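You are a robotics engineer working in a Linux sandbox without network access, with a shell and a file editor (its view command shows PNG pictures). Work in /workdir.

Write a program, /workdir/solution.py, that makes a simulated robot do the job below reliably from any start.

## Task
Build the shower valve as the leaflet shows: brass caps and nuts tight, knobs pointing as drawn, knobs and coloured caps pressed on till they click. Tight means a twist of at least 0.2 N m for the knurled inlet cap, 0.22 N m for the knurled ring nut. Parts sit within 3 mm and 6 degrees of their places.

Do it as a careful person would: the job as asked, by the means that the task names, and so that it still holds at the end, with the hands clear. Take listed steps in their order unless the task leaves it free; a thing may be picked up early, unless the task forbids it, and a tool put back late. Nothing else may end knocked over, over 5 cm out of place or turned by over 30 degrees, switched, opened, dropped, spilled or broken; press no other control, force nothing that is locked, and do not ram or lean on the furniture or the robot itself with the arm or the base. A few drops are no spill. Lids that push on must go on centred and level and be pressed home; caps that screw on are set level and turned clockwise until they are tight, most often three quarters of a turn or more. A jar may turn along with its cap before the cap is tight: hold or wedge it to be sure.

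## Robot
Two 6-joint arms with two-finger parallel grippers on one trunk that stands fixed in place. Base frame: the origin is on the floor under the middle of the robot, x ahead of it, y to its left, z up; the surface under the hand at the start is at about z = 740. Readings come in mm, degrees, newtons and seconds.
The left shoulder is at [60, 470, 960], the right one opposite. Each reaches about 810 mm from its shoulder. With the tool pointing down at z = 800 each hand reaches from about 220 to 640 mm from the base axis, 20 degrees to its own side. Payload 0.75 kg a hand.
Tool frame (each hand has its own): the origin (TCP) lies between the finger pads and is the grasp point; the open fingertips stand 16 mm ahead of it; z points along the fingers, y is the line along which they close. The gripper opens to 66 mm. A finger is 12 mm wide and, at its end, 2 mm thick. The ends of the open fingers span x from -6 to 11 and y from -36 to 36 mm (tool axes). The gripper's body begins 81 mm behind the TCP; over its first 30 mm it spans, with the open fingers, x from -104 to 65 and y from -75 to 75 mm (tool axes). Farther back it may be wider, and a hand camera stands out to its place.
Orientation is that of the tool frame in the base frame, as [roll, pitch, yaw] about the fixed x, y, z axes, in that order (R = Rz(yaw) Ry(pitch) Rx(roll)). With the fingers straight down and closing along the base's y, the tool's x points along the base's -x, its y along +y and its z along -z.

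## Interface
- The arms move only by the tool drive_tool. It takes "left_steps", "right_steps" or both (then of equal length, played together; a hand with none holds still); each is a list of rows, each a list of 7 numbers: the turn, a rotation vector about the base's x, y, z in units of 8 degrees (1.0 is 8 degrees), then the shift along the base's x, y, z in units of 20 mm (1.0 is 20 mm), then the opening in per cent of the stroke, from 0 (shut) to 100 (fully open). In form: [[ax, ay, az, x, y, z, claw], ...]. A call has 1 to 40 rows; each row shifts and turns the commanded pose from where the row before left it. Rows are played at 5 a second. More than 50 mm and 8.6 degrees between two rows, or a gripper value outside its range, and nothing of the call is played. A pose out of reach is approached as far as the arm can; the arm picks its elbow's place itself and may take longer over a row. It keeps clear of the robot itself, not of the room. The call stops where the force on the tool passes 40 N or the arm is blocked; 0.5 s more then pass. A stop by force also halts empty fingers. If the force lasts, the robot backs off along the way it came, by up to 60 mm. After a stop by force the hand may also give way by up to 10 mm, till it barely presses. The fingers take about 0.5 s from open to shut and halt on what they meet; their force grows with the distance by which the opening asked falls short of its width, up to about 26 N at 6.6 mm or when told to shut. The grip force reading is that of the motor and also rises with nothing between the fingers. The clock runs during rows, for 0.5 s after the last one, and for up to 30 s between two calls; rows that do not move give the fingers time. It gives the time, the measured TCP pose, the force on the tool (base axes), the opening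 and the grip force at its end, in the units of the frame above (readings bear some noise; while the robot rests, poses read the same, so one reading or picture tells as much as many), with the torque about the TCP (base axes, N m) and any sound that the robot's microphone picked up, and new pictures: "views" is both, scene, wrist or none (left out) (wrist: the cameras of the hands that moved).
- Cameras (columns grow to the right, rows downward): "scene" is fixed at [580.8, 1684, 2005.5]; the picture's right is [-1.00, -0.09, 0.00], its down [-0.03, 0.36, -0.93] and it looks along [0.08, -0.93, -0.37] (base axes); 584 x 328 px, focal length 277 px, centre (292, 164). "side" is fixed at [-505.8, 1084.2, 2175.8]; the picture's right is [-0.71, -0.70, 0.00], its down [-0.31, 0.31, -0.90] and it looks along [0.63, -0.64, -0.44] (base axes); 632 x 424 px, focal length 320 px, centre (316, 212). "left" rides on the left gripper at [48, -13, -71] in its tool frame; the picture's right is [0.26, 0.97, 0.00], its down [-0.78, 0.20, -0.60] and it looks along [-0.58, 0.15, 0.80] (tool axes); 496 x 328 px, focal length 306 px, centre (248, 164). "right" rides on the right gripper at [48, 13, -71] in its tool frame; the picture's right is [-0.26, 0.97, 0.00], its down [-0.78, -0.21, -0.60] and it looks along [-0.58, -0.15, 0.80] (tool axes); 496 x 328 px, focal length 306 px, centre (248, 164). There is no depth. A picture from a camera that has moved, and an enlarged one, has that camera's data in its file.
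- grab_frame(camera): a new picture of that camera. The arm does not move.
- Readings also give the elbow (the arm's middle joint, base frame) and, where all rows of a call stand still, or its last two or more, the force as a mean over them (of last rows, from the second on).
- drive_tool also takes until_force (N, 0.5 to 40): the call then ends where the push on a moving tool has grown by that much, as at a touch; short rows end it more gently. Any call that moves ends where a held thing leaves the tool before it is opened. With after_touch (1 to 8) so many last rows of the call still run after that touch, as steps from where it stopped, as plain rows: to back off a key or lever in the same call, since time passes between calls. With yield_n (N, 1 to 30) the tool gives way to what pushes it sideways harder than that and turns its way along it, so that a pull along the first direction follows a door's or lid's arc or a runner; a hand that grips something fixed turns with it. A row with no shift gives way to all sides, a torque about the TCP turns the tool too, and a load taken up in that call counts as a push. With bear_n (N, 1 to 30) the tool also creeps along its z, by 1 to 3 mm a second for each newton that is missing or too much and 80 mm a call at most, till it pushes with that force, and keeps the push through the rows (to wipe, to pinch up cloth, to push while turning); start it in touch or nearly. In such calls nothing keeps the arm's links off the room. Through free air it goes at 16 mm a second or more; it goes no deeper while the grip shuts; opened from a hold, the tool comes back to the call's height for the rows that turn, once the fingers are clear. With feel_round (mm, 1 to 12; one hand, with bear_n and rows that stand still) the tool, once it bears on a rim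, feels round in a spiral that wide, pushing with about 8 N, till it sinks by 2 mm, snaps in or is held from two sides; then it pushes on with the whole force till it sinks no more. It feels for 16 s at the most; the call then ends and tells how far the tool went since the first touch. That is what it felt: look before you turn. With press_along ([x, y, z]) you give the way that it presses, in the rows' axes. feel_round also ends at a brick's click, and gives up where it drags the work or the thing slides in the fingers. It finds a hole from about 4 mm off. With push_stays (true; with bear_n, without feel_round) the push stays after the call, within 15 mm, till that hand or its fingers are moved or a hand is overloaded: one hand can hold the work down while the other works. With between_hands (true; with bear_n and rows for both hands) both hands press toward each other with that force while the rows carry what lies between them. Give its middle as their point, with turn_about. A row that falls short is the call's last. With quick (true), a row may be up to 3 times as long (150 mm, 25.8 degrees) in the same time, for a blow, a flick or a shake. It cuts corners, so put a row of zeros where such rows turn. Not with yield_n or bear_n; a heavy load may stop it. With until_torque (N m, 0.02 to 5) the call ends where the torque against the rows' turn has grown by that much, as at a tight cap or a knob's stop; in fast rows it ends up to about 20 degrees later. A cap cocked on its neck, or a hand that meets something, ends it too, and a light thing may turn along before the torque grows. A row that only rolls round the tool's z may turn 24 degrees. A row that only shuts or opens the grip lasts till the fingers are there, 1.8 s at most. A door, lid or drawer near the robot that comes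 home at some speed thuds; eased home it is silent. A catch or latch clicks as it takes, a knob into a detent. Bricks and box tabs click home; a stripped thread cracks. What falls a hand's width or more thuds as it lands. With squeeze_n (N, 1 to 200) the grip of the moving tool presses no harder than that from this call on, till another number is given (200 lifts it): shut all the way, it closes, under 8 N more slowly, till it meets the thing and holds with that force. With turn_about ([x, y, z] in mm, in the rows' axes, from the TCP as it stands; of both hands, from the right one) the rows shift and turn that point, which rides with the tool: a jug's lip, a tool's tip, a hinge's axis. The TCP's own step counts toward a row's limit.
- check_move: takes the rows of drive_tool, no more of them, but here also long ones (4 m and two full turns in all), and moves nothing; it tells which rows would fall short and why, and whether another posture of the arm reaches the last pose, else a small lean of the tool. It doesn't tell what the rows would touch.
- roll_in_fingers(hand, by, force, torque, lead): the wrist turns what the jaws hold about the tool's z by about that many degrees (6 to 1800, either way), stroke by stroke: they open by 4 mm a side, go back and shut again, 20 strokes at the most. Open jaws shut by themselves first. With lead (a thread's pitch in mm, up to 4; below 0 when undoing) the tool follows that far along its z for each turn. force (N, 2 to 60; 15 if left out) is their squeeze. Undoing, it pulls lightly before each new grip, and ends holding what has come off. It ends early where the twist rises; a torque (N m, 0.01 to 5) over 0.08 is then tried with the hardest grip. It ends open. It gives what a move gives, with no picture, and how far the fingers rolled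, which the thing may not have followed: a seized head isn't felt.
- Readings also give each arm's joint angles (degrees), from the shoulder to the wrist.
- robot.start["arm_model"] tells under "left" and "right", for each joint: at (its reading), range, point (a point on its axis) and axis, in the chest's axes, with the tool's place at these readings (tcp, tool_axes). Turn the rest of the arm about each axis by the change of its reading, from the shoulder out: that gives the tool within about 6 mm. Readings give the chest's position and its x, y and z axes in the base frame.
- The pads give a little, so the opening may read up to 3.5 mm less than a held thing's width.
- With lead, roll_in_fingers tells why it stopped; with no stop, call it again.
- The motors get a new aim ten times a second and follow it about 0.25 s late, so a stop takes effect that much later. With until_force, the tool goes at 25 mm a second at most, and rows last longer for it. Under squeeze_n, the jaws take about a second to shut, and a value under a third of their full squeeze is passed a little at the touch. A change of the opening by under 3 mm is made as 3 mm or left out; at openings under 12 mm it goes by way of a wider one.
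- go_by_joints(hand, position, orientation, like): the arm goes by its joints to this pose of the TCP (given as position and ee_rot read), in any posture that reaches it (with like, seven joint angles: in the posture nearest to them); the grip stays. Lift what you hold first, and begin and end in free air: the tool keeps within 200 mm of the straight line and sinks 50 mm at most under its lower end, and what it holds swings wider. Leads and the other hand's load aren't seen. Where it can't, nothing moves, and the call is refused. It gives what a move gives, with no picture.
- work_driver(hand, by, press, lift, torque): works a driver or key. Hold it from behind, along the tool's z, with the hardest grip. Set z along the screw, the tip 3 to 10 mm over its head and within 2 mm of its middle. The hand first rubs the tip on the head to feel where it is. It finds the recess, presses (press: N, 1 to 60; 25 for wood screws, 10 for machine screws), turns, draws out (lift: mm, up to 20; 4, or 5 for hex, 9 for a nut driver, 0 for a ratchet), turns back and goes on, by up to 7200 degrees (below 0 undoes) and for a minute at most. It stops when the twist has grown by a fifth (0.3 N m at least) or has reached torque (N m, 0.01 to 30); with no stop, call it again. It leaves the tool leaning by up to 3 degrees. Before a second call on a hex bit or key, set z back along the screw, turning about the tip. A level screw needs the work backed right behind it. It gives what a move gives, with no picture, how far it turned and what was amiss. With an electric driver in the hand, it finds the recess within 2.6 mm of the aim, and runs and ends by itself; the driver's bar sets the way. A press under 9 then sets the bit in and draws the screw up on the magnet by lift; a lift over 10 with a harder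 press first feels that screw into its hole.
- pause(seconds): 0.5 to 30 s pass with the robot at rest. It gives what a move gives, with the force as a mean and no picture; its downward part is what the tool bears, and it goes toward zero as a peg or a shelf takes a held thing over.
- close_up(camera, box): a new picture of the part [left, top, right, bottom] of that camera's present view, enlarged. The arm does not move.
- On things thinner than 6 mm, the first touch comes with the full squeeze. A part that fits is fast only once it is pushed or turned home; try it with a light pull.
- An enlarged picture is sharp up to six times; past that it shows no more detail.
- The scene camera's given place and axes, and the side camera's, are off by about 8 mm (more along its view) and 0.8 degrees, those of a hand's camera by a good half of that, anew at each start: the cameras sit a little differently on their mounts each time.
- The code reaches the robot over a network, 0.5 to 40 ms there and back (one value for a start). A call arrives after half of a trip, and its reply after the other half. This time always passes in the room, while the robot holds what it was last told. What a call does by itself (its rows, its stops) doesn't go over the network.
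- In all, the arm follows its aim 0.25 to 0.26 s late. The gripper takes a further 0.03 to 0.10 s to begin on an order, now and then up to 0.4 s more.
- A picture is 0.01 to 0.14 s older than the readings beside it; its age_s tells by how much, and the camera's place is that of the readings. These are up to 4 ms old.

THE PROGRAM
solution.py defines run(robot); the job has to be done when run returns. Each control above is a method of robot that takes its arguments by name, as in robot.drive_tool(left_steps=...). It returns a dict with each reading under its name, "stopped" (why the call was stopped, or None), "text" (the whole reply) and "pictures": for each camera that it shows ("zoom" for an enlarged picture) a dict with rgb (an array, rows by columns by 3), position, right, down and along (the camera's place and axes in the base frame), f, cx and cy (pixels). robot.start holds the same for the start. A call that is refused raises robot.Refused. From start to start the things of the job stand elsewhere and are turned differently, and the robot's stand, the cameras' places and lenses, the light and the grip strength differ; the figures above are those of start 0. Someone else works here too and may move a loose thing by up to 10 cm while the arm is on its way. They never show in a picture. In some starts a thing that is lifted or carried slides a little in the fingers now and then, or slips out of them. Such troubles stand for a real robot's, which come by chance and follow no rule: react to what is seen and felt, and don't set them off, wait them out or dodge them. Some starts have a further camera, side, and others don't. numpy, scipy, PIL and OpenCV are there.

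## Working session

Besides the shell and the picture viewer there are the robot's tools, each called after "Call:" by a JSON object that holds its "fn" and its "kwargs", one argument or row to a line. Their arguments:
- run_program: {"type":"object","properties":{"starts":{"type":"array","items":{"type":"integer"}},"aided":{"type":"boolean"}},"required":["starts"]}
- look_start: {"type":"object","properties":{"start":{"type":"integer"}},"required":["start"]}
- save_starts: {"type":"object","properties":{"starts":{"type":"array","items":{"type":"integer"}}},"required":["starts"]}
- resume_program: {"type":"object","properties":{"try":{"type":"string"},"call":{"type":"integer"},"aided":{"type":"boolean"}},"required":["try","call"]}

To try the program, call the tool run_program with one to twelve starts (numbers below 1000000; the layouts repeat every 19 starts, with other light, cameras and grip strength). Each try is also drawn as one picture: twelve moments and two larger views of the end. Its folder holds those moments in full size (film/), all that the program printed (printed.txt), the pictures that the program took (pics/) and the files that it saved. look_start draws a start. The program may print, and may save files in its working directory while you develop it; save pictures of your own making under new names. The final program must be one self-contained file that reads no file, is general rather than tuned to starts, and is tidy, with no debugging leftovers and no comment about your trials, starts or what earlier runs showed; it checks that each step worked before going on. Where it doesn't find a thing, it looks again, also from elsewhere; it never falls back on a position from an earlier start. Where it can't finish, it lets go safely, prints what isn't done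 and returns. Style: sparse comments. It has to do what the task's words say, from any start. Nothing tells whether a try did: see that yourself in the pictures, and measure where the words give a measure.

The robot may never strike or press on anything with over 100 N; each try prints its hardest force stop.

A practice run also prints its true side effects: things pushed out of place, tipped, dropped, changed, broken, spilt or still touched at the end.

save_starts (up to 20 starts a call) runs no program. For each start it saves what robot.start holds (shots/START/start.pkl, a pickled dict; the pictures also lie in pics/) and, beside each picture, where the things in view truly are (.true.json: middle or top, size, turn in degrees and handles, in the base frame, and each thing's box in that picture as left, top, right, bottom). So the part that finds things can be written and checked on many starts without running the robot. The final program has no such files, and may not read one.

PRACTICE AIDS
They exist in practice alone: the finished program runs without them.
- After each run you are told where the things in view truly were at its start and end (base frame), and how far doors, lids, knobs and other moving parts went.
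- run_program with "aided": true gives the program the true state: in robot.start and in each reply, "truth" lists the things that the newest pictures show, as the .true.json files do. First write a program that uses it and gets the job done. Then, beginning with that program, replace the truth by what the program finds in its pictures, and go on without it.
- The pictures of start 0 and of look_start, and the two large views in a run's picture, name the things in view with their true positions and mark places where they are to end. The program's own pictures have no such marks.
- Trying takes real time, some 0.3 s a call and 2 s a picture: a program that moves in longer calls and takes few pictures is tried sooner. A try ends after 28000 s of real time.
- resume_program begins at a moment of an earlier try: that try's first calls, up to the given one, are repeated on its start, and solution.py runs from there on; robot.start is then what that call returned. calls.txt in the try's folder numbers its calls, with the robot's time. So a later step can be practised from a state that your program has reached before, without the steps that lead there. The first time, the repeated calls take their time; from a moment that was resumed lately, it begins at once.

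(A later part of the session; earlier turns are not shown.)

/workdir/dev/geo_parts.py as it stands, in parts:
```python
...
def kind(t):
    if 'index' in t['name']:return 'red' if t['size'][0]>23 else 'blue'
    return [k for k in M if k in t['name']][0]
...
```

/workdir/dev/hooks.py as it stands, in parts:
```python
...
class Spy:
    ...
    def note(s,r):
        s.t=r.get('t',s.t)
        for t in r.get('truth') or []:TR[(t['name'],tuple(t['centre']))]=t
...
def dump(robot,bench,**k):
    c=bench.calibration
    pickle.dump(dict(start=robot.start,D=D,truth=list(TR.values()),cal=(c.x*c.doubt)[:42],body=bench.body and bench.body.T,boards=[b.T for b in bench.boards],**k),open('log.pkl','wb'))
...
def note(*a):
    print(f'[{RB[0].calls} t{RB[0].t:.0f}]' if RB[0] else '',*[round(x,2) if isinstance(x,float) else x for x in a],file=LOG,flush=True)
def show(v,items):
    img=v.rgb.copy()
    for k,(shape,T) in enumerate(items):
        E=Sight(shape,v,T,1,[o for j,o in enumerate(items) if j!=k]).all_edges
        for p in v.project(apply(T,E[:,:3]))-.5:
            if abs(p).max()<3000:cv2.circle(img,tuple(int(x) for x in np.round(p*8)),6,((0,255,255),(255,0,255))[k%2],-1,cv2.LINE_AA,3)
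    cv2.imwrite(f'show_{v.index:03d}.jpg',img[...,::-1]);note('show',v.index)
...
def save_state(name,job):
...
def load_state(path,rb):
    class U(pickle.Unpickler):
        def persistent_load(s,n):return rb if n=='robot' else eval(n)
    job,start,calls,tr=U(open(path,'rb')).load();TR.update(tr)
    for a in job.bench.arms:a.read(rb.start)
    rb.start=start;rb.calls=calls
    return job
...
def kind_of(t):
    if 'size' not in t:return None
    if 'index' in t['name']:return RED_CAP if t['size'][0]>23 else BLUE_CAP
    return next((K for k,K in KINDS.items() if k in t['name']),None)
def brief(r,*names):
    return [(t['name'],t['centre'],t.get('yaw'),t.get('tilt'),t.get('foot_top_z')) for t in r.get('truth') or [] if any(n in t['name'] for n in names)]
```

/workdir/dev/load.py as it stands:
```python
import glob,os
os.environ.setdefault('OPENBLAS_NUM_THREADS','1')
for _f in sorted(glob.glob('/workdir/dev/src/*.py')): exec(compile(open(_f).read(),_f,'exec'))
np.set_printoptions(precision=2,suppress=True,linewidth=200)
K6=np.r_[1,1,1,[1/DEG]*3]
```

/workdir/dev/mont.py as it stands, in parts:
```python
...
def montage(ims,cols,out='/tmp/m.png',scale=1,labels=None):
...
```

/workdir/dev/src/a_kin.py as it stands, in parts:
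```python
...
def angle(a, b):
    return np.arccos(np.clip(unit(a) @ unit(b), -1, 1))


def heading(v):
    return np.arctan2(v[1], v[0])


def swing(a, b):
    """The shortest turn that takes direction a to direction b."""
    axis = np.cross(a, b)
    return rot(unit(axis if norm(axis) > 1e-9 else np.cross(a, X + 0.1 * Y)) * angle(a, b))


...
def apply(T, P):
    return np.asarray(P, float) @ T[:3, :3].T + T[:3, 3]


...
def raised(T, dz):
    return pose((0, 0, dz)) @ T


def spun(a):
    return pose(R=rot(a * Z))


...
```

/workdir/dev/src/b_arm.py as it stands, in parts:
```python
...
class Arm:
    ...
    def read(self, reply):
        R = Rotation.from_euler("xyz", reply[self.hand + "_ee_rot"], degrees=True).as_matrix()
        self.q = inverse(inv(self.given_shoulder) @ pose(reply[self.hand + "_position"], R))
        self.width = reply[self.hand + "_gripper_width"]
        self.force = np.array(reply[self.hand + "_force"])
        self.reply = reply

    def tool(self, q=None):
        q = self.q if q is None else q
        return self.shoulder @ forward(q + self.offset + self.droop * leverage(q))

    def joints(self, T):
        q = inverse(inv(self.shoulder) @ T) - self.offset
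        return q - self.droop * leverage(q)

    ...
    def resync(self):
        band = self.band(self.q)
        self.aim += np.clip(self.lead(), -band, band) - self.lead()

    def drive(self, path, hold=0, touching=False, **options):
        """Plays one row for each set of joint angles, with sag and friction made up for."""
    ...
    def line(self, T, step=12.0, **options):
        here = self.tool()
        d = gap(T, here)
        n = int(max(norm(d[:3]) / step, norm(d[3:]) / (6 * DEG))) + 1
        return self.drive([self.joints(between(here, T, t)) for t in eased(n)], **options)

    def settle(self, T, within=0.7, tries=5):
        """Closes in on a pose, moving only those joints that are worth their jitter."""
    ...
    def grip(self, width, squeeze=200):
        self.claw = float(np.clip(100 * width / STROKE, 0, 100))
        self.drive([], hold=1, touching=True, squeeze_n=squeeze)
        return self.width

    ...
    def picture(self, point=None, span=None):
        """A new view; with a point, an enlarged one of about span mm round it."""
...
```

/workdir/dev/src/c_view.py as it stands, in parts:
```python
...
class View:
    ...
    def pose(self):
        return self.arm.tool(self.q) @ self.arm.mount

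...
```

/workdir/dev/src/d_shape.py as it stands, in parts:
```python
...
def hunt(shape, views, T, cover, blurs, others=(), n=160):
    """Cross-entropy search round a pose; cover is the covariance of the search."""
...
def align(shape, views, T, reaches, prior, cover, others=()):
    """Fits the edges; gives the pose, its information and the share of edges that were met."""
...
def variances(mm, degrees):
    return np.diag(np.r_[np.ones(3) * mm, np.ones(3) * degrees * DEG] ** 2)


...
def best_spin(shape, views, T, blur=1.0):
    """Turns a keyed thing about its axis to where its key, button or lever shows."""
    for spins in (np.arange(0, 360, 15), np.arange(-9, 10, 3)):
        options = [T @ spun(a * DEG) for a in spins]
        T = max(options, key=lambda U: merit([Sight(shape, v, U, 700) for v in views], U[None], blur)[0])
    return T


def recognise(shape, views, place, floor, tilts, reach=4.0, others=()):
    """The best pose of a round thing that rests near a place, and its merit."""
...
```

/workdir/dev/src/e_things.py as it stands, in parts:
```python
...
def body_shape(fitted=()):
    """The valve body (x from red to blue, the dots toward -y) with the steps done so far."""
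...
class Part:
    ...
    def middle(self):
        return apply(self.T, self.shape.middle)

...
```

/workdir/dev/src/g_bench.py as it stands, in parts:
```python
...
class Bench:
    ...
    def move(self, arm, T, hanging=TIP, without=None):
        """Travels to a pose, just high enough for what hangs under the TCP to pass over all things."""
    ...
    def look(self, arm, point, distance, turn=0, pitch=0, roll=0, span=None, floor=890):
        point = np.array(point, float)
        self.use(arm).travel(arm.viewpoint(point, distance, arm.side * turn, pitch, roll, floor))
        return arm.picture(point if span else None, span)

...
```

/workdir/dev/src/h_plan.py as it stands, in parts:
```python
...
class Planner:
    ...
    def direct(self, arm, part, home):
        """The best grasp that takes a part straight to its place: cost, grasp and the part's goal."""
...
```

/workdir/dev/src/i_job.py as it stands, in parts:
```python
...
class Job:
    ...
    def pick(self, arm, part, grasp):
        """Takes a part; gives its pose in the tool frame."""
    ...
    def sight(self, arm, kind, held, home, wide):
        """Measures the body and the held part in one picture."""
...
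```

Call:
{"fn": "run_program", "kwargs": {
  "starts": [0,1,4,6,7,9,11,12,13,15,18],
  "aided": true
}}

```text
start 0: the program ran to its end; ended at 87 s after 66 calls; force stops 0; side effects: none; picture: runs/013_start0/film.png
truly, at the start (base frame, mm): shower valve body middle [539.0, 18.0, 770.0], turned -92.0 degrees; check valve insert middle [612.0, 268.0, 760.0], turned -109.0 degrees; chrome sleeve middle [545.0, -147.0, 768.0], turned -163.0 degrees; chrome sleeve middle [495.0, -403.0, 770.0], turned -62.0 degrees; thermostat cartridge middle [494.0, 434.0, 780.0], turned -14.0 degrees; flow cartridge middle [569.0, 376.0, 780.0], turned -69.0 degrees; stop ring middle [586.0, 438.0, 753.0], turned 95.0 degrees; cover plate middle [573.0, -285.0, 760.0], turned -90.0 degrees; knurled inlet cap middle [551.0, 187.0, 756.0], turned 146.0 degrees; knurled ring nut middle [463.0, 189.0, 753.0], turned -31.0 degrees; knurled ring nut middle [375.0, 443.0, 756.0], turned 85.0 degrees; lever knob middle [386.0, -305.0, 764.0], turned -125.0 degrees; valve parts board middle [480.0, 325.0, 744.0], turned -90.0 degrees; valve trim board middle [483.0, -285.0, 748.0], turned -90.0 degrees; green plug middle [674.0, 399.0, 754.0], turned -90.0 degrees; green plug middle [674.0, 357.0, 754.0], turned -90.0 degrees
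truly, at the end (base frame, mm): shower valve body middle [539.0, 18.0, 770.0], turned -92.0 degrees; chrome sleeve middle [545.0, -147.0, 768.0], turned -163.0 degrees; chrome sleeve middle [495.0, -403.0, 770.0], turned -62.0 degrees; thermostat cartridge middle [494.0, 434.0, 780.0], turned -14.0 degrees; flow cartridge middle [569.0, 376.0, 780.0], turned -69.0 degrees; stop ring middle [586.0, 438.0, 753.0], turned 95.0 degrees; cover plate middle [573.0, -285.0, 760.0], turned -90.0 degrees; knurled ring nut middle [463.0, 189.0, 753.0], turned -31.0 degrees; knurled ring nut middle [375.0, 443.0, 756.0], turned 85.0 degrees; temperature knob middle [500.0, -255.0, 764.0], turned -99.0 degrees; lever knob middle [386.0, -305.0, 764.0], turned -125.0 degrees; index cap middle [383.0, -366.0, 755.0], turned -90.0 degrees; index cap middle [493.0, -308.0, 755.0], turned -152.0 degrees; valve trim board middle [483.0, -285.0, 748.0], turned -90.0 degrees; valve parts board middle [480.0, 325.0, 744.0], turned -90.0 degrees; red plug middle [674.0, -443.0, 754.0], turned -90.0 degrees

start 1: the program ran to its end; ended at 85 s after 66 calls; force stops 0; side effects: none; picture: runs/013_start1/film.png
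truly, at the start (base frame, mm): shower valve body middle [465.0, -25.0, 770.0], turned 76.0 degrees; check valve insert middle [412.0, 201.0, 760.0], turned -62.0 degrees; chrome sleeve middle [330.0, -223.0, 770.0], turned 28.0 degrees; chrome sleeve middle [364.0, -467.0, 770.0], turned -83.0 degrees; thermostat cartridge middle [449.0, 289.0, 780.0], turned 9.0 degrees; flow cartridge middle [505.0, 272.0, 780.0], turned -90.0 degrees; stop ring middle [416.0, 141.0, 750.0], turned 105.0 degrees; cover plate middle [503.0, -342.0, 760.0], turned -90.0 degrees; knurled inlet cap middle [306.0, 232.0, 760.0], turned -103.0 degrees; knurled inlet cap middle [480.0, 191.0, 760.0], turned -113.0 degrees; knurled ring nut middle [300.0, 331.0, 756.0], turned 176.0 degrees; knurled ring nut middle [519.0, 332.0, 756.0], turned 122.0 degrees; temperature knob middle [459.0, -463.0, 764.0], turned -168.0 degrees; lever knob middle [400.0, -350.0, 764.0], turned -130.0 degrees; index cap middle [486.0, -219.0, 755.0], turned 93.0 degrees; index cap middle [380.0, -289.0, 755.0], turned 15.0 degrees
truly, at the end (base frame, mm): shower valve body middle [465.0, -25.0, 770.0], turned 76.0 degrees; check valve insert middle [412.0, 201.0, 760.0], turned -62.0 degrees; chrome sleeve middle [330.0, -223.0, 770.0], turned 28.0 degrees; chrome sleeve middle [364.0, -467.0, 770.0], turned -83.0 degrees; thermostat cartridge middle [449.0, 289.0, 780.0], turned 9.0 degrees; flow cartridge middle [505.0, 272.0, 780.0], turned -90.0 degrees; stop ring middle [416.0, 141.0, 750.0], turned 105.0 degrees; cover plate middle [503.0, -342.0, 760.0], turned -90.0 degrees; knurled inlet cap middle [306.0, 232.0, 760.0], turned -103.0 degrees; knurled inlet cap middle [480.0, 191.0, 760.0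], turned -113.0 degrees; knurled ring nut middle [300.0, 331.0, 756.0], turned 176.0 degrees; knurled ring nut middle [519.0, 332.0, 756.0], turned 122.0 degrees; temperature knob middle [459.0, -463.0, 764.0], turned -168.0 degrees; lever knob middle [400.0, -350.0, 764.0], turned -130.0 degrees; index cap middle [380.0, -289.0, 755.0], turned 15.0 degrees; valve trim board middle [413.0, -343.0, 748.0], turned -90.0 degrees

start 4: the program ran to its end; ended at 86 s after 66 calls; force stops 0; side effects: none; picture: runs/013_start4/film.png
truly, at the start (base frame, mm): shower valve body middle [480.0, -9.0, 770.0], turned 127.0 degrees; check valve insert middle [453.0, 221.0, 760.0], turned -8.0 degrees; chrome sleeve middle [431.0, -214.0, 770.0], turned -73.0 degrees; check valve insert middle [527.0, 381.0, 760.0], turned 164.0 degrees; chrome sleeve middle [551.0, -200.0, 767.0], turned -49.0 degrees; thermostat cartridge middle [515.0, 325.0, 780.0], turned -12.0 degrees; flow cartridge middle [306.0, 169.0, 780.0], turned -5.0 degrees; cover plate middle [520.0, -335.0, 760.0], turned -90.0 degrees; knurled inlet cap middle [313.0, 255.0, 760.0], turned 125.0 degrees; knurled inlet cap middle [558.0, 241.0, 756.0], turned 160.0 degrees; knurled ring nut middle [373.0, 399.0, 753.0], turned -79.0 degrees; temperature knob middle [361.0, -274.0, 764.0], turned 83.0 degrees; lever knob middle [310.0, -375.0, 764.0], turned -146.0 degrees; valve parts board middle [410.0, 263.0, 744.0], turned -89.0 degrees; green plug middle [624.0, 349.0, 754.0], turned -90.0 degrees; blue plug middle [622.0, 391.0, 754.0], turned -90.0 degrees
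truly, at the end (base frame, mm): shower valve body middle [480.0, -9.0, 770.0], turned 127.0 degrees; check valve insert middle [453.0, 221.0, 760.0], turned -8.0 degrees; chrome sleeve middle [431.0, -214.0, 770.0], turned -73.0 degrees; check valve insert middle [527.0, 381.0, 760.0], turned 164.0 degrees; chrome sleeve middle [551.0, -200.0, 767.0], turned -49.0 degrees; thermostat cartridge middle [515.0, 325.0, 780.0], turned -12.0 degrees; flow cartridge middle [306.0, 169.0, 780.0], turned -5.0 degrees; stop ring middle [384.0, 225.0, 753.0], turned 120.0 degrees; cover plate middle [520.0, -335.0, 760.0], turned -90.0 degrees; knurled inlet cap middle [313.0, 255.0, 760.0], turned 125.0 degrees; knurled ring nut middle [343.0, 328.0, 756.0], turned -69.0 degrees; knurled ring nut middle [373.0, 399.0, 753.0], turned -79.0 degrees; temperature knob middle [361.0, -274.0, 764.0], turned 83.0 degrees; lever knob middle [310.0, -375.0, 764.0], turned -146.0 degrees; index cap middle [329.0, -454.0, 755.0], turned 40.0 degrees; valve trim board middle [430.0, -335.0, 748.0], turned -90.0 degrees

start 6: the program ran to its end; ended at 84 s after 66 calls; force stops 0; side effects: none; picture: runs/013_start6/film.png
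truly, at the start (base frame, mm): shower valve body middle [493.0, 65.0, 770.0], turned -119.0 degrees; check valve insert middle [349.0, 367.0, 760.0], turned 77.0 degrees; chrome sleeve middle [465.0, -122.0, 770.0], turned -162.0 degrees; chrome sleeve middle [431.0, -245.0, 770.0], turned -89.0 degrees; thermostat cartridge middle [554.0, 375.0, 780.0], turned 93.0 degrees; flow cartridge middle [468.0, 201.0, 755.0], turned -18.0 degrees; stop ring middle [449.0, 383.0, 753.0], turned -145.0 degrees; cover plate middle [521.0, -244.0, 760.0], turned -89.0 degrees; knurled inlet cap middle [398.0, 321.0, 760.0], turned -112.0 degrees; knurled ring nut middle [384.0, 498.0, 756.0], turned 137.0 degrees; knurled ring nut middle [561.0, 258.0, 753.0], turned -173.0 degrees; temperature knob middle [546.0, -125.0, 764.0], turned -12.0 degrees; lever knob middle [343.0, -246.0, 764.0], turned -89.0 degrees; index cap middle [439.0, -345.0, 755.0], turned 72.0 degrees; valve parts board middle [430.0, 383.0, 744.0], turned -88.0 degrees; valve trim board middle [431.0, -245.0, 748.0], turned -89.0 degrees
truly, at the end (base frame, mm): shower valve body middle [493.0, 65.0, 770.0], turned -119.0 degrees; check valve insert middle [349.0, 367.0, 760.0], turned 77.0 degrees; chrome sleeve middle [465.0, -122.0, 770.0], turned -162.0 degrees; chrome sleeve middle [431.0, -245.0, 770.0], turned -89.0 degrees; thermostat cartridge middle [554.0, 375.0, 780.0], turned 93.0 degrees; flow cartridge middle [468.0, 201.0, 755.0], turned -18.0 degrees; stop ring middle [449.0, 383.0, 753.0], turned -145.0 degrees; cover plate middle [521.0, -244.0, 760.0], turned -89.0 degrees; knurled inlet cap middle [398.0, 321.0, 760.0], turned -112.0 degrees; knurled ring nut middle [384.0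, 498.0, 756.0], turned 137.0 degrees; knurled ring nut middle [561.0, 258.0, 753.0], turned -173.0 degrees; temperature knob middle [546.0, -125.0, 764.0], turned -12.0 degrees; lever knob middle [343.0, -246.0, 764.0], turned -89.0 degrees; index cap middle [291.0, -366.0, 747.0], turned 161.0 degrees; index cap middle [439.0, -345.0, 755.0], turned 72.0 degrees; valve parts board middle [430.0, 383.0, 744.0], turned -88.0 degrees

start 7: the program ran to its end; ended at 86 s after 66 calls; force stops 0; side effects: none; picture: runs/013_start7/film.png
truly, at the start (base frame, mm): shower valve body middle [437.0, -52.0, 770.0], turned -36.0 degrees; chrome sleeve middle [434.0, -464.0, 770.0], turned 6.0 degrees; chrome sleeve middle [416.0, -319.0, 770.0], turned 50.0 degrees; thermostat cartridge middle [470.0, 385.0, 780.0], turned 137.0 degrees; flow cartridge middle [415.0, 155.0, 780.0], turned 77.0 degrees; stop ring middle [554.0, 305.0, 753.0], turned -32.0 degrees; cover plate middle [517.0, -364.0, 760.0], turned -90.0 degrees; knurled inlet cap middle [484.0, 268.0, 760.0], turned 12.0 degrees; knurled ring nut middle [335.0, 352.0, 756.0], turned 44.0 degrees; knurled ring nut middle [311.0, 283.0, 756.0], turned 36.0 degrees; temperature knob middle [295.0, -258.0, 764.0], turned -169.0 degrees; lever knob middle [338.0, -364.0, 764.0], turned -90.0 degrees; index cap middle [375.0, -419.0, 755.0], turned 83.0 degrees; index cap middle [399.0, -259.0, 755.0], turned 139.0 degrees; valve parts board middle [430.0, 275.0, 744.0], turned -90.0 degrees; green plug middle [624.0, 307.0, 754.0], turned -90.0 degrees
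truly, at the end (base frame, mm): shower valve body middle [437.0, -52.0, 770.0], turned -36.0 degrees; check valve insert middle [392.0, 267.0, 760.0], turned -4.0 degrees; chrome sleeve middle [434.0, -464.0, 770.0], turned 6.0 degrees; chrome sleeve middle [416.0, -319.0, 770.0], turned 50.0 degrees; thermostat cartridge middle [470.0, 385.0, 780.0], turned 137.0 degrees; flow cartridge middle [415.0, 155.0, 780.0], turned 77.0 degrees; cover plate middle [517.0, -364.0, 760.0], turned -90.0 degrees; knurled inlet cap middle [360.0, 127.0, 754.0], turned 10.0 degrees; knurled inlet cap middle [484.0, 268.0, 760.0], turned 12.0 degrees; knurled ring nut middle [335.0, 352.0, 756.0], turned 44.0 degrees; knurled ring nut middle [311.0, 283.0, 756.0], turned 36.0 degrees; temperature knob middle [295.0, -258.0, 764.0], turned -169.0 degrees; lever knob middle [338.0, -364.0, 764.0], turned -90.0 degrees; index cap middle [375.0, -419.0, 755.0], turned 83.0 degrees; valve trim board middle [427.0, -364.0, 748.0], turned -90.0 degrees; valve parts board middle [430.0, 275.0, 744.0], turned -90.0 degrees

start 9: the program ran to its end; ended at 86 s after 66 calls; force stops 0; side effects: none; picture: runs/013_start9/film.png
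truly, at the start (base frame, mm): shower valve body middle [397.0, 93.0, 770.0], turned -57.0 degrees; check valve insert middle [355.0, 399.0, 760.0], turned 147.0 degrees; chrome sleeve middle [393.0, -156.0, 770.0], turned -160.0 degrees; check valve insert middle [492.0, 402.0, 760.0], turned 56.0 degrees; chrome sleeve middle [390.0, -252.0, 770.0], turned -65.0 degrees; thermostat cartridge middle [408.0, 552.0, 780.0], turned 63.0 degrees; flow cartridge middle [402.0, 422.0, 780.0], turned 28.0 degrees; stop ring middle [473.0, 540.0, 753.0], turned -69.0 degrees; cover plate middle [470.0, -185.0, 760.0], turned -90.0 degrees; knurled inlet cap middle [471.0, 455.0, 760.0], turned 150.0 degrees; knurled inlet cap middle [359.0, 327.0, 760.0], turned -135.0 degrees; knurled ring nut middle [295.0, 539.0, 756.0], turned -141.0 degrees; knurled ring nut middle [289.0, 472.0, 756.0], turned -92.0 degrees; temperature knob middle [300.0, -105.0, 764.0], turned -90.0 degrees; lever knob middle [268.0, -184.0, 764.0], turned -45.0 degrees; index cap middle [368.0, -84.0, 755.0], turned -138.0 degrees
truly, at the end (base frame, mm): shower valve body middle [397.0, 93.0, 770.0], turned -57.0 degrees; chrome sleeve middle [393.0, -156.0, 770.0], turned -160.0 degrees; chrome sleeve middle [390.0, -252.0, 770.0], turned -65.0 degrees; thermostat cartridge middle [408.0, 552.0, 780.0], turned 63.0 degrees; flow cartridge middle [402.0, 422.0, 780.0], turned 28.0 degrees; stop ring middle [473.0, 540.0, 753.0], turned -69.0 degrees; cover plate middle [470.0, -185.0, 760.0], turned -90.0 degrees; knurled inlet cap middle [471.0, 455.0, 760.0], turned 150.0 degrees; knurled inlet cap middle [359.0, 327.0, 760.0], turned -135.0 degrees; knurled ring nut middle [295.0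, 539.0, 756.0], turned -141.0 degrees; knurled ring nut middle [289.0, 472.0, 756.0], turned -92.0 degrees; temperature knob middle [300.0, -105.0, 764.0], turned -90.0 degrees; lever knob middle [268.0, -184.0, 764.0], turned -45.0 degrees; valve parts board middle [370.0, 442.0, 744.0], turned -92.0 degrees; valve trim board middle [380.0, -185.0, 748.0], turned -90.0 degrees; green plug middle [574.0, 457.0, 754.0], turned -90.0 degrees

start 11: the program ran to its end; ended at 90 s after 70 calls; force stops 0; side effects: none; picture: runs/013_start11/film.png
truly, at the start (base frame, mm): shower valve body middle [536.0, -55.0, 770.0], turned 84.0 degrees; check valve insert middle [553.0, 195.0, 760.0], turned 163.0 degrees; chrome sleeve middle [520.0, -522.0, 768.0], turned -169.0 degrees; check valve insert middle [348.0, 211.0, 760.0], turned 42.0 degrees; chrome sleeve middle [558.0, -264.0, 770.0], turned 115.0 degrees; thermostat cartridge middle [464.0, 397.0, 757.0], turned -1.0 degrees; flow cartridge middle [593.0, 329.0, 780.0], turned -29.0 degrees; stop ring middle [392.0, 209.0, 753.0], turned -147.0 degrees; cover plate middle [570.0, -385.0, 760.0], turned -90.0 degrees; knurled inlet cap middle [382.0, 74.0, 754.0], turned 179.0 degrees; knurled inlet cap middle [384.0, 144.0, 760.0], turned -140.0 degrees; knurled ring nut middle [518.0, 295.0, 756.0], turned -131.0 degrees; knurled ring nut middle [503.0, 137.0, 756.0], turned 102.0 degrees; temperature knob middle [412.0, -293.0, 764.0], turned -68.0 degrees; lever knob middle [391.0, -385.0, 764.0], turned -90.0 degrees; index cap middle [462.0, -389.0, 755.0], turned 109.0 degrees
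truly, at the end (base frame, mm): shower valve body middle [536.0, -55.0, 770.0], turned 84.0 degrees; chrome sleeve middle [520.0, -522.0, 768.0], turned -169.0 degrees; check valve insert middle [348.0, 211.0, 760.0], turned 42.0 degrees; chrome sleeve middle [558.0, -264.0, 770.0], turned 115.0 degrees; thermostat cartridge middle [464.0, 397.0, 757.0], turned -1.0 degrees; flow cartridge middle [593.0, 329.0, 780.0], turned -29.0 degrees; stop ring middle [392.0, 209.0, 753.0], turned -147.0 degrees; cover plate middle [570.0, -385.0, 760.0], turned -90.0 degrees; knurled inlet cap middle [382.0, 74.0, 754.0], turned 179.0 degrees; knurled inlet cap middle [384.0, 144.0, 760.0], turned -140.0 degrees; knurled ring nut middle [518.0, 295.0, 756.0], turned -131.0 degrees; knurled ring nut middle [503.0, 137.0, 756.0], turned 102.0 degrees; temperature knob middle [412.0, -293.0, 764.0], turned -68.0 degrees; lever knob middle [391.0, -385.0, 764.0], turned -90.0 degrees; index cap middle [462.0, -389.0, 755.0], turned 109.0 degrees; index cap middle [346.0, -478.0, 755.0], turned 72.0 degrees

start 12: the program ran to its end; ended at 93 s after 70 calls; force stops 0; side effects: none; picture: runs/013_start12/film.png
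truly, at the start (base frame, mm): shower valve body middle [371.0, -149.0, 770.0], turned -179.0 degrees; check valve insert middle [473.0, 146.0, 760.0], turned 99.0 degrees; chrome sleeve middle [267.0, -311.0, 770.0], turned -82.0 degrees; check valve insert middle [375.0, 213.0, 760.0], turned 78.0 degrees; chrome sleeve middle [267.0, -504.0, 770.0], turned -49.0 degrees; thermostat cartridge middle [500.0, 310.0, 780.0], turned 53.0 degrees; flow cartridge middle [247.0, 135.0, 780.0], turned -70.0 degrees; stop ring middle [470.0, 226.0, 753.0], turned -80.0 degrees; cover plate middle [463.0, -398.0, 760.0], turned -85.0 degrees; knurled inlet cap middle [324.0, 349.0, 760.0], turned 52.0 degrees; knurled inlet cap middle [510.0, 256.0, 760.0], turned 180.0 degrees; knurled ring nut middle [392.0, 317.0, 756.0], turned 78.0 degrees; knurled ring nut middle [322.0, 132.0, 756.0], turned 99.0 degrees; temperature knob middle [293.0, -387.0, 764.0], turned -6.0 degrees; lever knob middle [398.0, -484.0, 764.0], turned 13.0 degrees; index cap middle [369.0, -297.0, 755.0], turned -40.0 degrees
truly, at the end (base frame, mm): shower valve body middle [371.0, -149.0, 770.0], turned -179.0 degrees; chrome sleeve middle [267.0, -311.0, 770.0], turned -82.0 degrees; check valve insert middle [375.0, 213.0, 760.0], turned 78.0 degrees; chrome sleeve middle [267.0, -504.0, 770.0], turned -49.0 degrees; thermostat cartridge middle [500.0, 310.0, 780.0], turned 53.0 degrees; flow cartridge middle [247.0, 135.0, 780.0], turned -70.0 degrees; stop ring middle [470.0, 226.0, 753.0], turned -80.0 degrees; cover plate middle [463.0, -398.0, 760.0], turned -85.0 degrees; knurled inlet cap middle [324.0, 349.0, 760.0], turned 52.0 degrees; knurled inlet cap middle [510.0, 256.0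, 760.0], turned 180.0 degrees; knurled ring nut middle [392.0, 317.0, 756.0], turned 78.0 degrees; knurled ring nut middle [322.0, 132.0, 756.0], turned 99.0 degrees; temperature knob middle [293.0, -387.0, 764.0], turned -6.0 degrees; lever knob middle [398.0, -484.0, 764.0], turned 13.0 degrees; index cap middle [369.0, -297.0, 755.0], turned -40.0 degrees; index cap middle [382.0, -344.0, 755.0], turned -76.0 degrees

start 13: the program ran to its end; ended at 85 s after 66 calls; force stops 0; side effects: none; picture: runs/013_start13/film.png
truly, at the start (base frame, mm): shower valve body middle [365.0, 123.0, 770.0], turned 158.0 degrees; check valve insert middle [368.0, 498.0, 760.0], turned -171.0 degrees; chrome sleeve middle [381.0, -129.0, 770.0], turned 97.0 degrees; chrome sleeve middle [259.0, -372.0, 769.0], turned -32.0 degrees; thermostat cartridge middle [464.0, 555.0, 758.0], turned 55.0 degrees; flow cartridge middle [429.0, 299.0, 780.0], turned 27.0 degrees; stop ring middle [409.0, 421.0, 753.0], turned 154.0 degrees; cover plate middle [464.0, -240.0, 760.0], turned -87.0 degrees; knurled inlet cap middle [514.0, 318.0, 760.0], turned 129.0 degrees; knurled inlet cap middle [288.0, 283.0, 760.0], turned 137.0 degrees; knurled ring nut middle [442.0, 510.0, 753.0], turned 91.0 degrees; knurled ring nut middle [295.0, 403.0, 756.0], turned -102.0 degrees; temperature knob middle [300.0, -126.0, 764.0], turned -139.0 degrees; lever knob middle [286.0, -251.0, 764.0], turned -87.0 degrees; index cap middle [325.0, -337.0, 755.0], turned 114.0 degrees; valve parts board middle [380.0, 375.0, 744.0], turned -90.0 degrees
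truly, at the end (base frame, mm): shower valve body middle [365.0, 123.0, 770.0], turned 158.0 degrees; check valve insert middle [368.0, 498.0, 760.0], turned -171.0 degrees; chrome sleeve middle [381.0, -129.0, 770.0], turned 97.0 degrees; chrome sleeve middle [259.0, -372.0, 769.0], turned -32.0 degrees; thermostat cartridge middle [464.0, 555.0, 758.0], turned 55.0 degrees; flow cartridge middle [429.0, 299.0, 780.0], turned 27.0 degrees; stop ring middle [409.0, 421.0, 753.0], turned 154.0 degrees; cover plate middle [464.0, -240.0, 760.0], turned -87.0 degrees; knurled inlet cap middle [514.0, 318.0, 760.0], turned 129.0 degrees; knurled inlet cap middle [288.0, 283.0, 760.0], turned 137.0 degrees; knurled ring nut middle [442.0, 510.0, 753.0], turned 91.0 degrees; knurled ring nut middle [295.0, 403.0, 756.0], turned -102.0 degrees; temperature knob middle [300.0, -126.0, 764.0], turned -139.0 degrees; lever knob middle [286.0, -251.0, 764.0], turned -87.0 degrees; index cap middle [325.0, -337.0, 755.0], turned 114.0 degrees; index cap middle [387.0, -331.0, 755.0], turned 126.0 degrees

start 15: the program ran to its end; ended at 85 s after 66 calls; force stops 0; side effects: none; picture: runs/013_start15/film.png
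truly, at the start (base frame, mm): shower valve body middle [497.0, -20.0, 770.0], turned -108.0 degrees; check valve insert middle [429.0, 349.0, 760.0], turned -68.0 degrees; chrome sleeve middle [461.0, -222.0, 768.0], turned 163.0 degrees; chrome sleeve middle [441.0, -415.0, 770.0], turned -141.0 degrees; thermostat cartridge middle [320.0, 166.0, 780.0], turned 46.0 degrees; flow cartridge middle [522.0, 191.0, 780.0], turned -31.0 degrees; stop ring middle [553.0, 263.0, 753.0], turned 133.0 degrees; cover plate middle [522.0, -358.0, 760.0], turned -90.0 degrees; knurled inlet cap middle [384.0, 187.0, 760.0], turned 83.0 degrees; knurled inlet cap middle [349.0, 256.0, 760.0], turned -2.0 degrees; knurled ring nut middle [419.0, 403.0, 753.0], turned -139.0 degrees; knurled ring nut middle [442.0, 249.0, 756.0], turned 120.0 degrees; temperature knob middle [393.0, -226.0, 763.0], turned -12.0 degrees; lever knob middle [343.0, -357.0, 764.0], turned -90.0 degrees; index cap middle [408.0, -326.0, 755.0], turned 78.0 degrees; index cap middle [313.0, -221.0, 750.0], turned 179.0 degrees
truly, at the end (base frame, mm): shower valve body middle [497.0, -20.0, 770.0], turned -108.0 degrees; check valve insert middle [429.0, 349.0, 760.0], turned -68.0 degrees; chrome sleeve middle [461.0, -222.0, 768.0], turned 163.0 degrees; check valve insert middle [289.0, 380.0, 760.0], turned -124.0 degrees; chrome sleeve middle [441.0, -415.0, 770.0], turned -141.0 degrees; thermostat cartridge middle [320.0, 166.0, 780.0], turned 46.0 degrees; flow cartridge middle [522.0, 191.0, 780.0], turned -31.0 degrees; cover plate middle [522.0, -358.0, 760.0], turned -90.0 degrees; knurled inlet cap middle [384.0, 187.0, 760.0], turned 83.0 degrees; knurled inlet cap middle [349.0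, 256.0, 760.0], turned -2.0 degrees; knurled ring nut middle [419.0, 403.0, 753.0], turned -139.0 degrees; knurled ring nut middle [442.0, 249.0, 756.0], turned 120.0 degrees; temperature knob middle [393.0, -226.0, 763.0], turned -12.0 degrees; lever knob middle [343.0, -357.0, 764.0], turned -90.0 degrees; index cap middle [408.0, -326.0, 755.0], turned 78.0 degrees; valve trim board middle [432.0, -358.0, 748.0], turned -90.0 degrees

start 18: the program ran to its end; ended at 83 s after 66 calls; force stops 0; side effects: none; picture: runs/013_start18/film.png
truly, at the start (base frame, mm): shower valve body middle [526.0, -10.0, 770.0], turned -76.0 degrees; chrome sleeve middle [431.0, -469.0, 768.0], turned -119.0 degrees; check valve insert middle [533.0, 174.0, 760.0], turned -35.0 degrees; chrome sleeve middle [479.0, -198.0, 768.0], turned -123.0 degrees; thermostat cartridge middle [454.0, 339.0, 780.0], turned 17.0 degrees; flow cartridge middle [546.0, 297.0, 780.0], turned -107.0 degrees; stop ring middle [287.0, 231.0, 753.0], turned -171.0 degrees; cover plate middle [516.0, -336.0, 760.0], turned -93.0 degrees; knurled inlet cap middle [316.0, 345.0, 760.0], turned -5.0 degrees; knurled inlet cap middle [451.0, 210.0, 760.0], turned 135.0 degrees; knurled ring nut middle [382.0, 361.0, 756.0], turned 147.0 degrees; knurled ring nut middle [373.0, 293.0, 756.0], turned 122.0 degrees; temperature knob middle [335.0, -220.0, 764.0], turned 42.0 degrees; lever knob middle [337.0, -327.0, 764.0], turned -93.0 degrees; index cap middle [335.0, -438.0, 755.0], turned -159.0 degrees; index cap middle [377.0, -409.0, 755.0], turned -93.0 degrees
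truly, at the end (base frame, mm): shower valve body middle [526.0, -10.0, 770.0], turned -76.0 degrees; check valve insert middle [359.0, 210.0, 760.0], turned 169.0 degrees; chrome sleeve middle [431.0, -469.0, 768.0], turned -119.0 degrees; chrome sleeve middle [479.0, -198.0, 768.0], turned -123.0 degrees; thermostat cartridge middle [454.0, 339.0, 780.0], turned 17.0 degrees; flow cartridge middle [546.0, 297.0, 780.0], turned -107.0 degrees; stop ring middle [287.0, 231.0, 753.0], turned -171.0 degrees; cover plate middle [516.0, -336.0, 760.0], turned -93.0 degrees; knurled inlet cap middle [316.0, 345.0, 760.0], turned -5.0 degrees; knurled inlet cap middle [451.0, 210.0, 760.0], turned 135.0 degrees; knurled ring nut middle [382.0, 361.0, 756.0], turned 147.0 degrees; knurled ring nut middle [373.0, 293.0, 756.0], turned 122.0 degrees; temperature knob middle [335.0, -220.0, 764.0], turned 42.0 degrees; lever knob middle [337.0, -327.0, 764.0], turned -93.0 degrees; index cap middle [335.0, -438.0, 755.0], turned -159.0 degrees; index cap middle [377.0, -409.0, 755.0], turned -93.0 degrees
```

```bash
cd /workdir/dev; tail -3 ../runs/013_start9/calls.txt | cut -c1-200; cat ../runs/013_start9/log.txt
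cat > exp.py <<'E'
exec(open('/workdir/dev/load.py').read());exec(open('/workdir/dev/hooks.py').read())
def truth_parts(b):
    tb=[t for t in TR.values() if 'body' in t['name']][0];off=apply(b.body.T,(0,5,30))-tb['centre'];off[2]=0
    for t in TR.values():
        k=kind_of(t)
        if k:
            R=rot(t['yaw']*DEG*Z);p=Part(k,pose(t['centre']+off-k.shape.middle,R));p.t=t;b.parts.append(p)
def inspect(b,arm,p):
    vs=[b.look(arm,p.middle(),175,turn,pitch,span=2*p.shape.radius+30,floor=870) for turn,pitch in((-35,0),(45,5))]
    if p.kind is PLATE:T=max((hunt(p.shape,vs,p.T@spun(a),variances((4,4,1),(1,1,2)),np.geomspace(3,.5,12)) for a in(0,np.pi)),key=lambda f:f[1])[0]
    else:T,_=recognise(p.kind.plain,vs,p.middle(),BOARD,[p.t['tilt']])
    if p.t['tilt']==0:T=pose(T[:3,3],swing(T[:3,2],Z)@T[:3,:3])
    if p.kind.keyed and p.kind is not PLATE:T=best_spin(p.shape,vs,T)
    p.T,_,met=align(p.shape,vs,T,(1,.7,.5),T,variances(2,(.3,.3,2 if p.kind.keyed else .01) if p.t['tilt']==0 else 3))
    note('inspect',p.kind.name,p.T[:3,3],heading(p.T[:,0])/DEG,met,p.t['centre'],p.t['yaw'])
def refresh(b):
    b.body.shape=body_shape(getattr(b,'fitted',[]))
def state(arm,job,held):
    b=job.bench;F=inv(b.body.T)@arm.tool()@held
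    return f"foot {F[:3,3].round(1)} tilt {angle(F[:3,2],Z)/DEG:.1f} spin {heading(F[:,0])/DEG:.1f} F {arm.force} stop {arm.reply['stopped']} snd {arm.reply.get('sound')} w {arm.width}"
def bring(job,arm,kind,at,which=0):
    b=job.bench;p=[p for p in b.parts if p.kind is kind][which];inspect(b,arm,p)
    home=b.body.T@pose((at,0,kind.seat));cost,grasp,goal=job.planner.direct(arm,p,home);note('plan',cost,angle(-grasp[:3,2],Z)/DEG)
    held=job.pick(arm,p,grasp);b.parts.remove(p);up=kind.entry-kind.seat
    top=max(up+8,b.body.shape.high[2]+8-kind.seat if abs(at)<50 else 0)
    b.move(arm,raised(goal,top)@inv(held),TIP+kind.tips);note(state(arm,job,held))
    arm.line(raised(goal,up+7)@inv(held),8)
    held,goal=job.sight(arm,kind,held,goal,True)
    e=arm.settle(raised(goal,up+2.5)@inv(held),.5,5);note('settled',e,state(arm,job,held))
    held,goal=job.sight(arm,kind,held,goal,False)
    e=arm.settle(raised(goal,up+2)@inv(held),.5,3);note('settled',e,state(arm,job,held))
    return held,goal
def descend(job,arm,kind,held,goal,zs,name):
    for z in zs:
        T=raised(goal,z-kind.seat)@inv(held);a=arm.aim+0
        if z==zs[0]:base=arm.q.copy();cmd=base
        q=arm.joints(T);keep=arm.q;arm.q=cmd
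        arm.drive([cmd+t*(q-cmd) for t in(.5,1)],touching=True);cmd=q
        note('cmd',z,state(arm,job,held))
    arm.resync
def look_truth(job,arm,name):
    v=arm.picture();note(brief(job.bench.robot.last,name,'body'));show(v,[])
def begin(robot,path):
    robot=RB[0]=Spy(robot);job=load_state(path,robot);return robot,job,job.bench
E
cat > ../solution.py <<'E'
exec(open('/workdir/dev/exp.py').read())
def run(robot):
    robot,job,b=begin(robot,'/workdir/runs/013_start9/state_surveyed.pkl');L,R=b.arms;truth_parts(b);refresh(b)
    try:
        held,goal=bring(job,L,CHECK,-INLET)
        job.tmp=held,goal;save_state('hover',job)
        descend(job,L,CHECK,held,goal,[38,35,31,27,24,21,18,14],'check');note(L.reply['text']);note(list(L.reply))
        look_truth(job,L,'check')
        L.resync();L.grip(26);L.line(raised(L.tool(),25));look_truth(job,L,'check')
        save_state('done',job)
    finally: dump(robot,b)
E
```

```text
64 83.8 s grab_frame
65 85.5 s drive_tool
66 85.5 s grab_frame
[66 t86] STATE surveyed call 66
```

Call:
{"fn": "resume_program", "kwargs": {
  "try": "013_start9",
  "call": 66,
  "aided": true
}}

```text
start 9: the program ran to its end; ended at 120 s after 32 calls; force stops 0; side effects: none; picture: runs/014_start9/film.png
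truly, at the start (base frame, mm): shower valve body middle [397.0, 93.0, 770.0], turned -57.0 degrees; check valve insert middle [355.0, 399.0, 760.0], turned 147.0 degrees; chrome sleeve middle [393.0, -156.0, 770.0], turned -160.0 degrees; check valve insert middle [492.0, 402.0, 760.0], turned 56.0 degrees; chrome sleeve middle [390.0, -252.0, 770.0], turned -65.0 degrees; thermostat cartridge middle [408.0, 552.0, 780.0], turned 63.0 degrees; flow cartridge middle [402.0, 422.0, 780.0], turned 28.0 degrees; stop ring middle [473.0, 540.0, 753.0], turned -69.0 degrees; cover plate middle [470.0, -185.0, 760.0], turned -90.0 degrees; knurled inlet cap middle [471.0, 455.0, 760.0], turned 150.0 degrees; knurled inlet cap middle [359.0, 327.0, 760.0], turned -135.0 degrees; knurled ring nut middle [295.0, 539.0, 756.0], turned -141.0 degrees; knurled ring nut middle [289.0, 472.0, 756.0], turned -92.0 degrees; temperature knob middle [300.0, -105.0, 764.0], turned -90.0 degrees; lever knob middle [268.0, -184.0, 764.0], turned -45.0 degrees; index cap middle [368.0, -84.0, 755.0], turned -138.0 degrees
truly, at the end (base frame, mm): shower valve body middle [397.0, 93.0, 770.0], turned -57.0 degrees; check valve insert middle [338.0, 176.0, 783.0], turned 116.0 degrees; chrome sleeve middle [393.0, -156.0, 770.0], turned -160.0 degrees; chrome sleeve middle [390.0, -252.0, 770.0], turned -65.0 degrees; thermostat cartridge middle [408.0, 552.0, 780.0], turned 63.0 degrees; flow cartridge middle [402.0, 422.0, 780.0], turned 28.0 degrees; stop ring middle [473.0, 540.0, 753.0], turned -69.0 degrees; cover plate middle [470.0, -185.0, 760.0], turned -90.0 degrees; knurled inlet cap middle [471.0, 455.0, 760.0], turned 150.0 degrees; knurled inlet cap middle [359.0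, 327.0, 760.0], turned -135.0 degrees; knurled ring nut middle [295.0, 539.0, 756.0], turned -141.0 degrees; knurled ring nut middle [289.0, 472.0, 756.0], turned -92.0 degrees; temperature knob middle [300.0, -105.0, 764.0], turned -90.0 degrees; lever knob middle [268.0, -184.0, 764.0], turned -45.0 degrees; index cap middle [382.0, -316.0, 747.0], turned -176.0 degrees; valve parts board middle [370.0, 442.0, 744.0], turned -92.0 degrees
```

```bash
cd /workdir/runs/014_start9; cat log.txt | cut -c1-900; cat > /workdir/dev/sm.py <<'E'
import sys,glob,cv2
sys.path.insert(0,'/workdir/dev')
from mont import montage
run=sorted(glob.glob(f'/workdir/runs/{sys.argv[1]}*'))[0];fs=sorted(glob.glob(run+'/show_*.jpg'))
if len(sys.argv)>2 and sys.argv[2]:fs=[f for f in fs if int(f[-7:-4]) in eval(sys.argv[2])]
montage([cv2.imread(f)[...,::-1] for f in fs],int(sys.argv[3]) if len(sys.argv)>3 else 4,scale=float(sys.argv[4]) if len(sys.argv)>4 else 1,labels=[f[-7:-4] for f in fs])
E
python3 /workdir/dev/sm.py 014 "" 2 1.3
```

```text
[71 t94] inspect check valve [357.3  398.36 749.59] 5.46 0.38 [355.0, 399.0, 760.0] 147.0
[71 t94] plan 1.73 0.0
[73 t97] pre check valve [-0.36 -0.06  0.32 -0.38  0.91  0.  ] 0.53
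[79 t102] grip 13.0 [ 0.36 -0.28  0.01  0.03 -0.1   0.34]
[81 t107] foot [-99.4  -0.1  48.3] tilt 0.4 spin 30.0 F [0.3 0.5 1. ] stop None snd None w 13.0
[83 t108] sight body [ 0.02  0.07 -0.16 -0.02  0.05 -0.03] 0.54 held [-0.08 -0.03 -0.58 -0.45 -0.01  0.  ] 0.56
[83 t108] show 3
[84 t109] settled 0.43 foot [-102.4   -0.1   41.6] tilt 0.3 spin 30.0 F [-1.4 -0.3  2.4] stop None snd None w 13.0
[85 t109] sight body [-0.19 -0.28  0.05 -0.04  0.07 -0.02] 0.49 held [ 0.03  0.02 -0.19 -0.19 -0.15  0.  ] 0.54
[85 t109] show 4
[86 t110] settled 0.43 foot [-102.3   -0.2   41.5] tilt 0.3 spin 30.0 F [ 0.2 -0.5  2.3] stop None snd None w 13.0
[86 t110] STATE hover call 86
[87 t111] cmd 38 foot [-102.1    0.2   40.4] tilt 0.1 spin 29.9 F [-2.1  1.6 10.1] stop None snd None w 13.0
[88 t112] cmd 35 foot [-101.9    0.3   40. ] tilt 0.3 spin 29.9 F [-4.7  3.6 19.4] stop None snd None w 13.0
[89 t112] cmd 31 foot [-101.9    0.3   39.9] tilt 0.3 spin 29.9 F [-7.1  5.6 19.6] stop None snd None w 13.0
[90 t113] cmd 27 foot [-99.4   0.6  39.1] tilt 0.8 spin 29.8 F [-6.3  6.8 23.5] stop None snd None w 13.0
[91 t114] cmd 24 foot [-100.1    0.8   32.1] tilt 0.5 spin 29.8 F [-3.8  4.4 17.9] stop None snd None w 13.0
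[92 t115] cmd 21 foot [-99.7   0.8  31.8] tilt 0.6 spin 29.8 F [-6.3  4.6 20.7] stop None snd None w 13.0
[93 t116] cmd 18 foot [-98.9   0.8  30.7] tilt 1.0 spin 29.8 F [-5.9  4.9 23.8] stop None snd None w 13.0
[94 t117] cmd 14 foot [-98.2   1.1  29. ] tilt 1.2 spin 29.8 F [-7.2  6.7 24.7] stop None snd None w 13.0
[94 t117] t: 117.0
left_position: [343.2, 175.8, 798.3]
left_ee_rot: [-179.8, -0.2, 137.5]
left_force: [-7.2, 6.7, 24.7]
left_torque: [0.21, 0.17, 0.0]
left_gripper_width: 13.0
left_finger_force: 29.2
left_joint angles: [46.0, 26.8, 0.0, 105.8, 0.2, 47.7, 3.3]
left_elbow: [190.9, 334.9, 1201.0]
right_position: [319.1, -472.8, 981.9]
right_ee_rot: [-178.9, 0.2, -174.8]
right_force: [1.8, 0.0, 0.4]
right_torque: [-0.03, 0.0, -0.03]
right_gripper_width: 66.0
right_finger_force: 0.0
right_joint angles: [0.3, -16.9, 0.0, 122.9, -1.2, 73.8, -4.6]
right_elbow: [30.0, -469.9, 1263.9]
left joints allow a turn about the tool's z of: [180.0, -170.0]
chest position: [-0.3, 0.0, 960.3]
chest axes: [[1.0, 0.0, 0.0004], [0.0, 1.0, 0.0], [-0.0004, 0.0, 1.0]]
[94 t117] ['stopped', 'text', 't', 'left_position', 'left_ee_rot', 'left_force', 'left_torque', 'left_gripper_width', 'left_finger_force', 'left_joint angles', 'left_elbow', 'right_position', 'right_ee_rot', 'right_force', 'right_torque', 'right_gripper_width', 'right_finger_force', 'right_joint angles', 'right_elbow', "left joints allow a turn about the tool's z of", 'chest position', 'chest axes', 'truth', 'pictures']
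[95 t117] [('shower valve body', [397.0, 93.0, 770.0], -57.0, 0, [740.0, 800.0]), ('check valve insert', [338.0, 176.0, 783.0], 116.0, 10, [769.0, 796.0])]
[95 t117] show 5
[98 t120] [('shower valve body', [397.0, 93.0, 770.0], -57.0, 0, [740.0, 800.0]), ('check valve insert', [338.0, 176.0, 783.0], 116.0, 10, [769.0, 796.0])]
[98 t120] show 6
[98 t120] STATE done call 98
```

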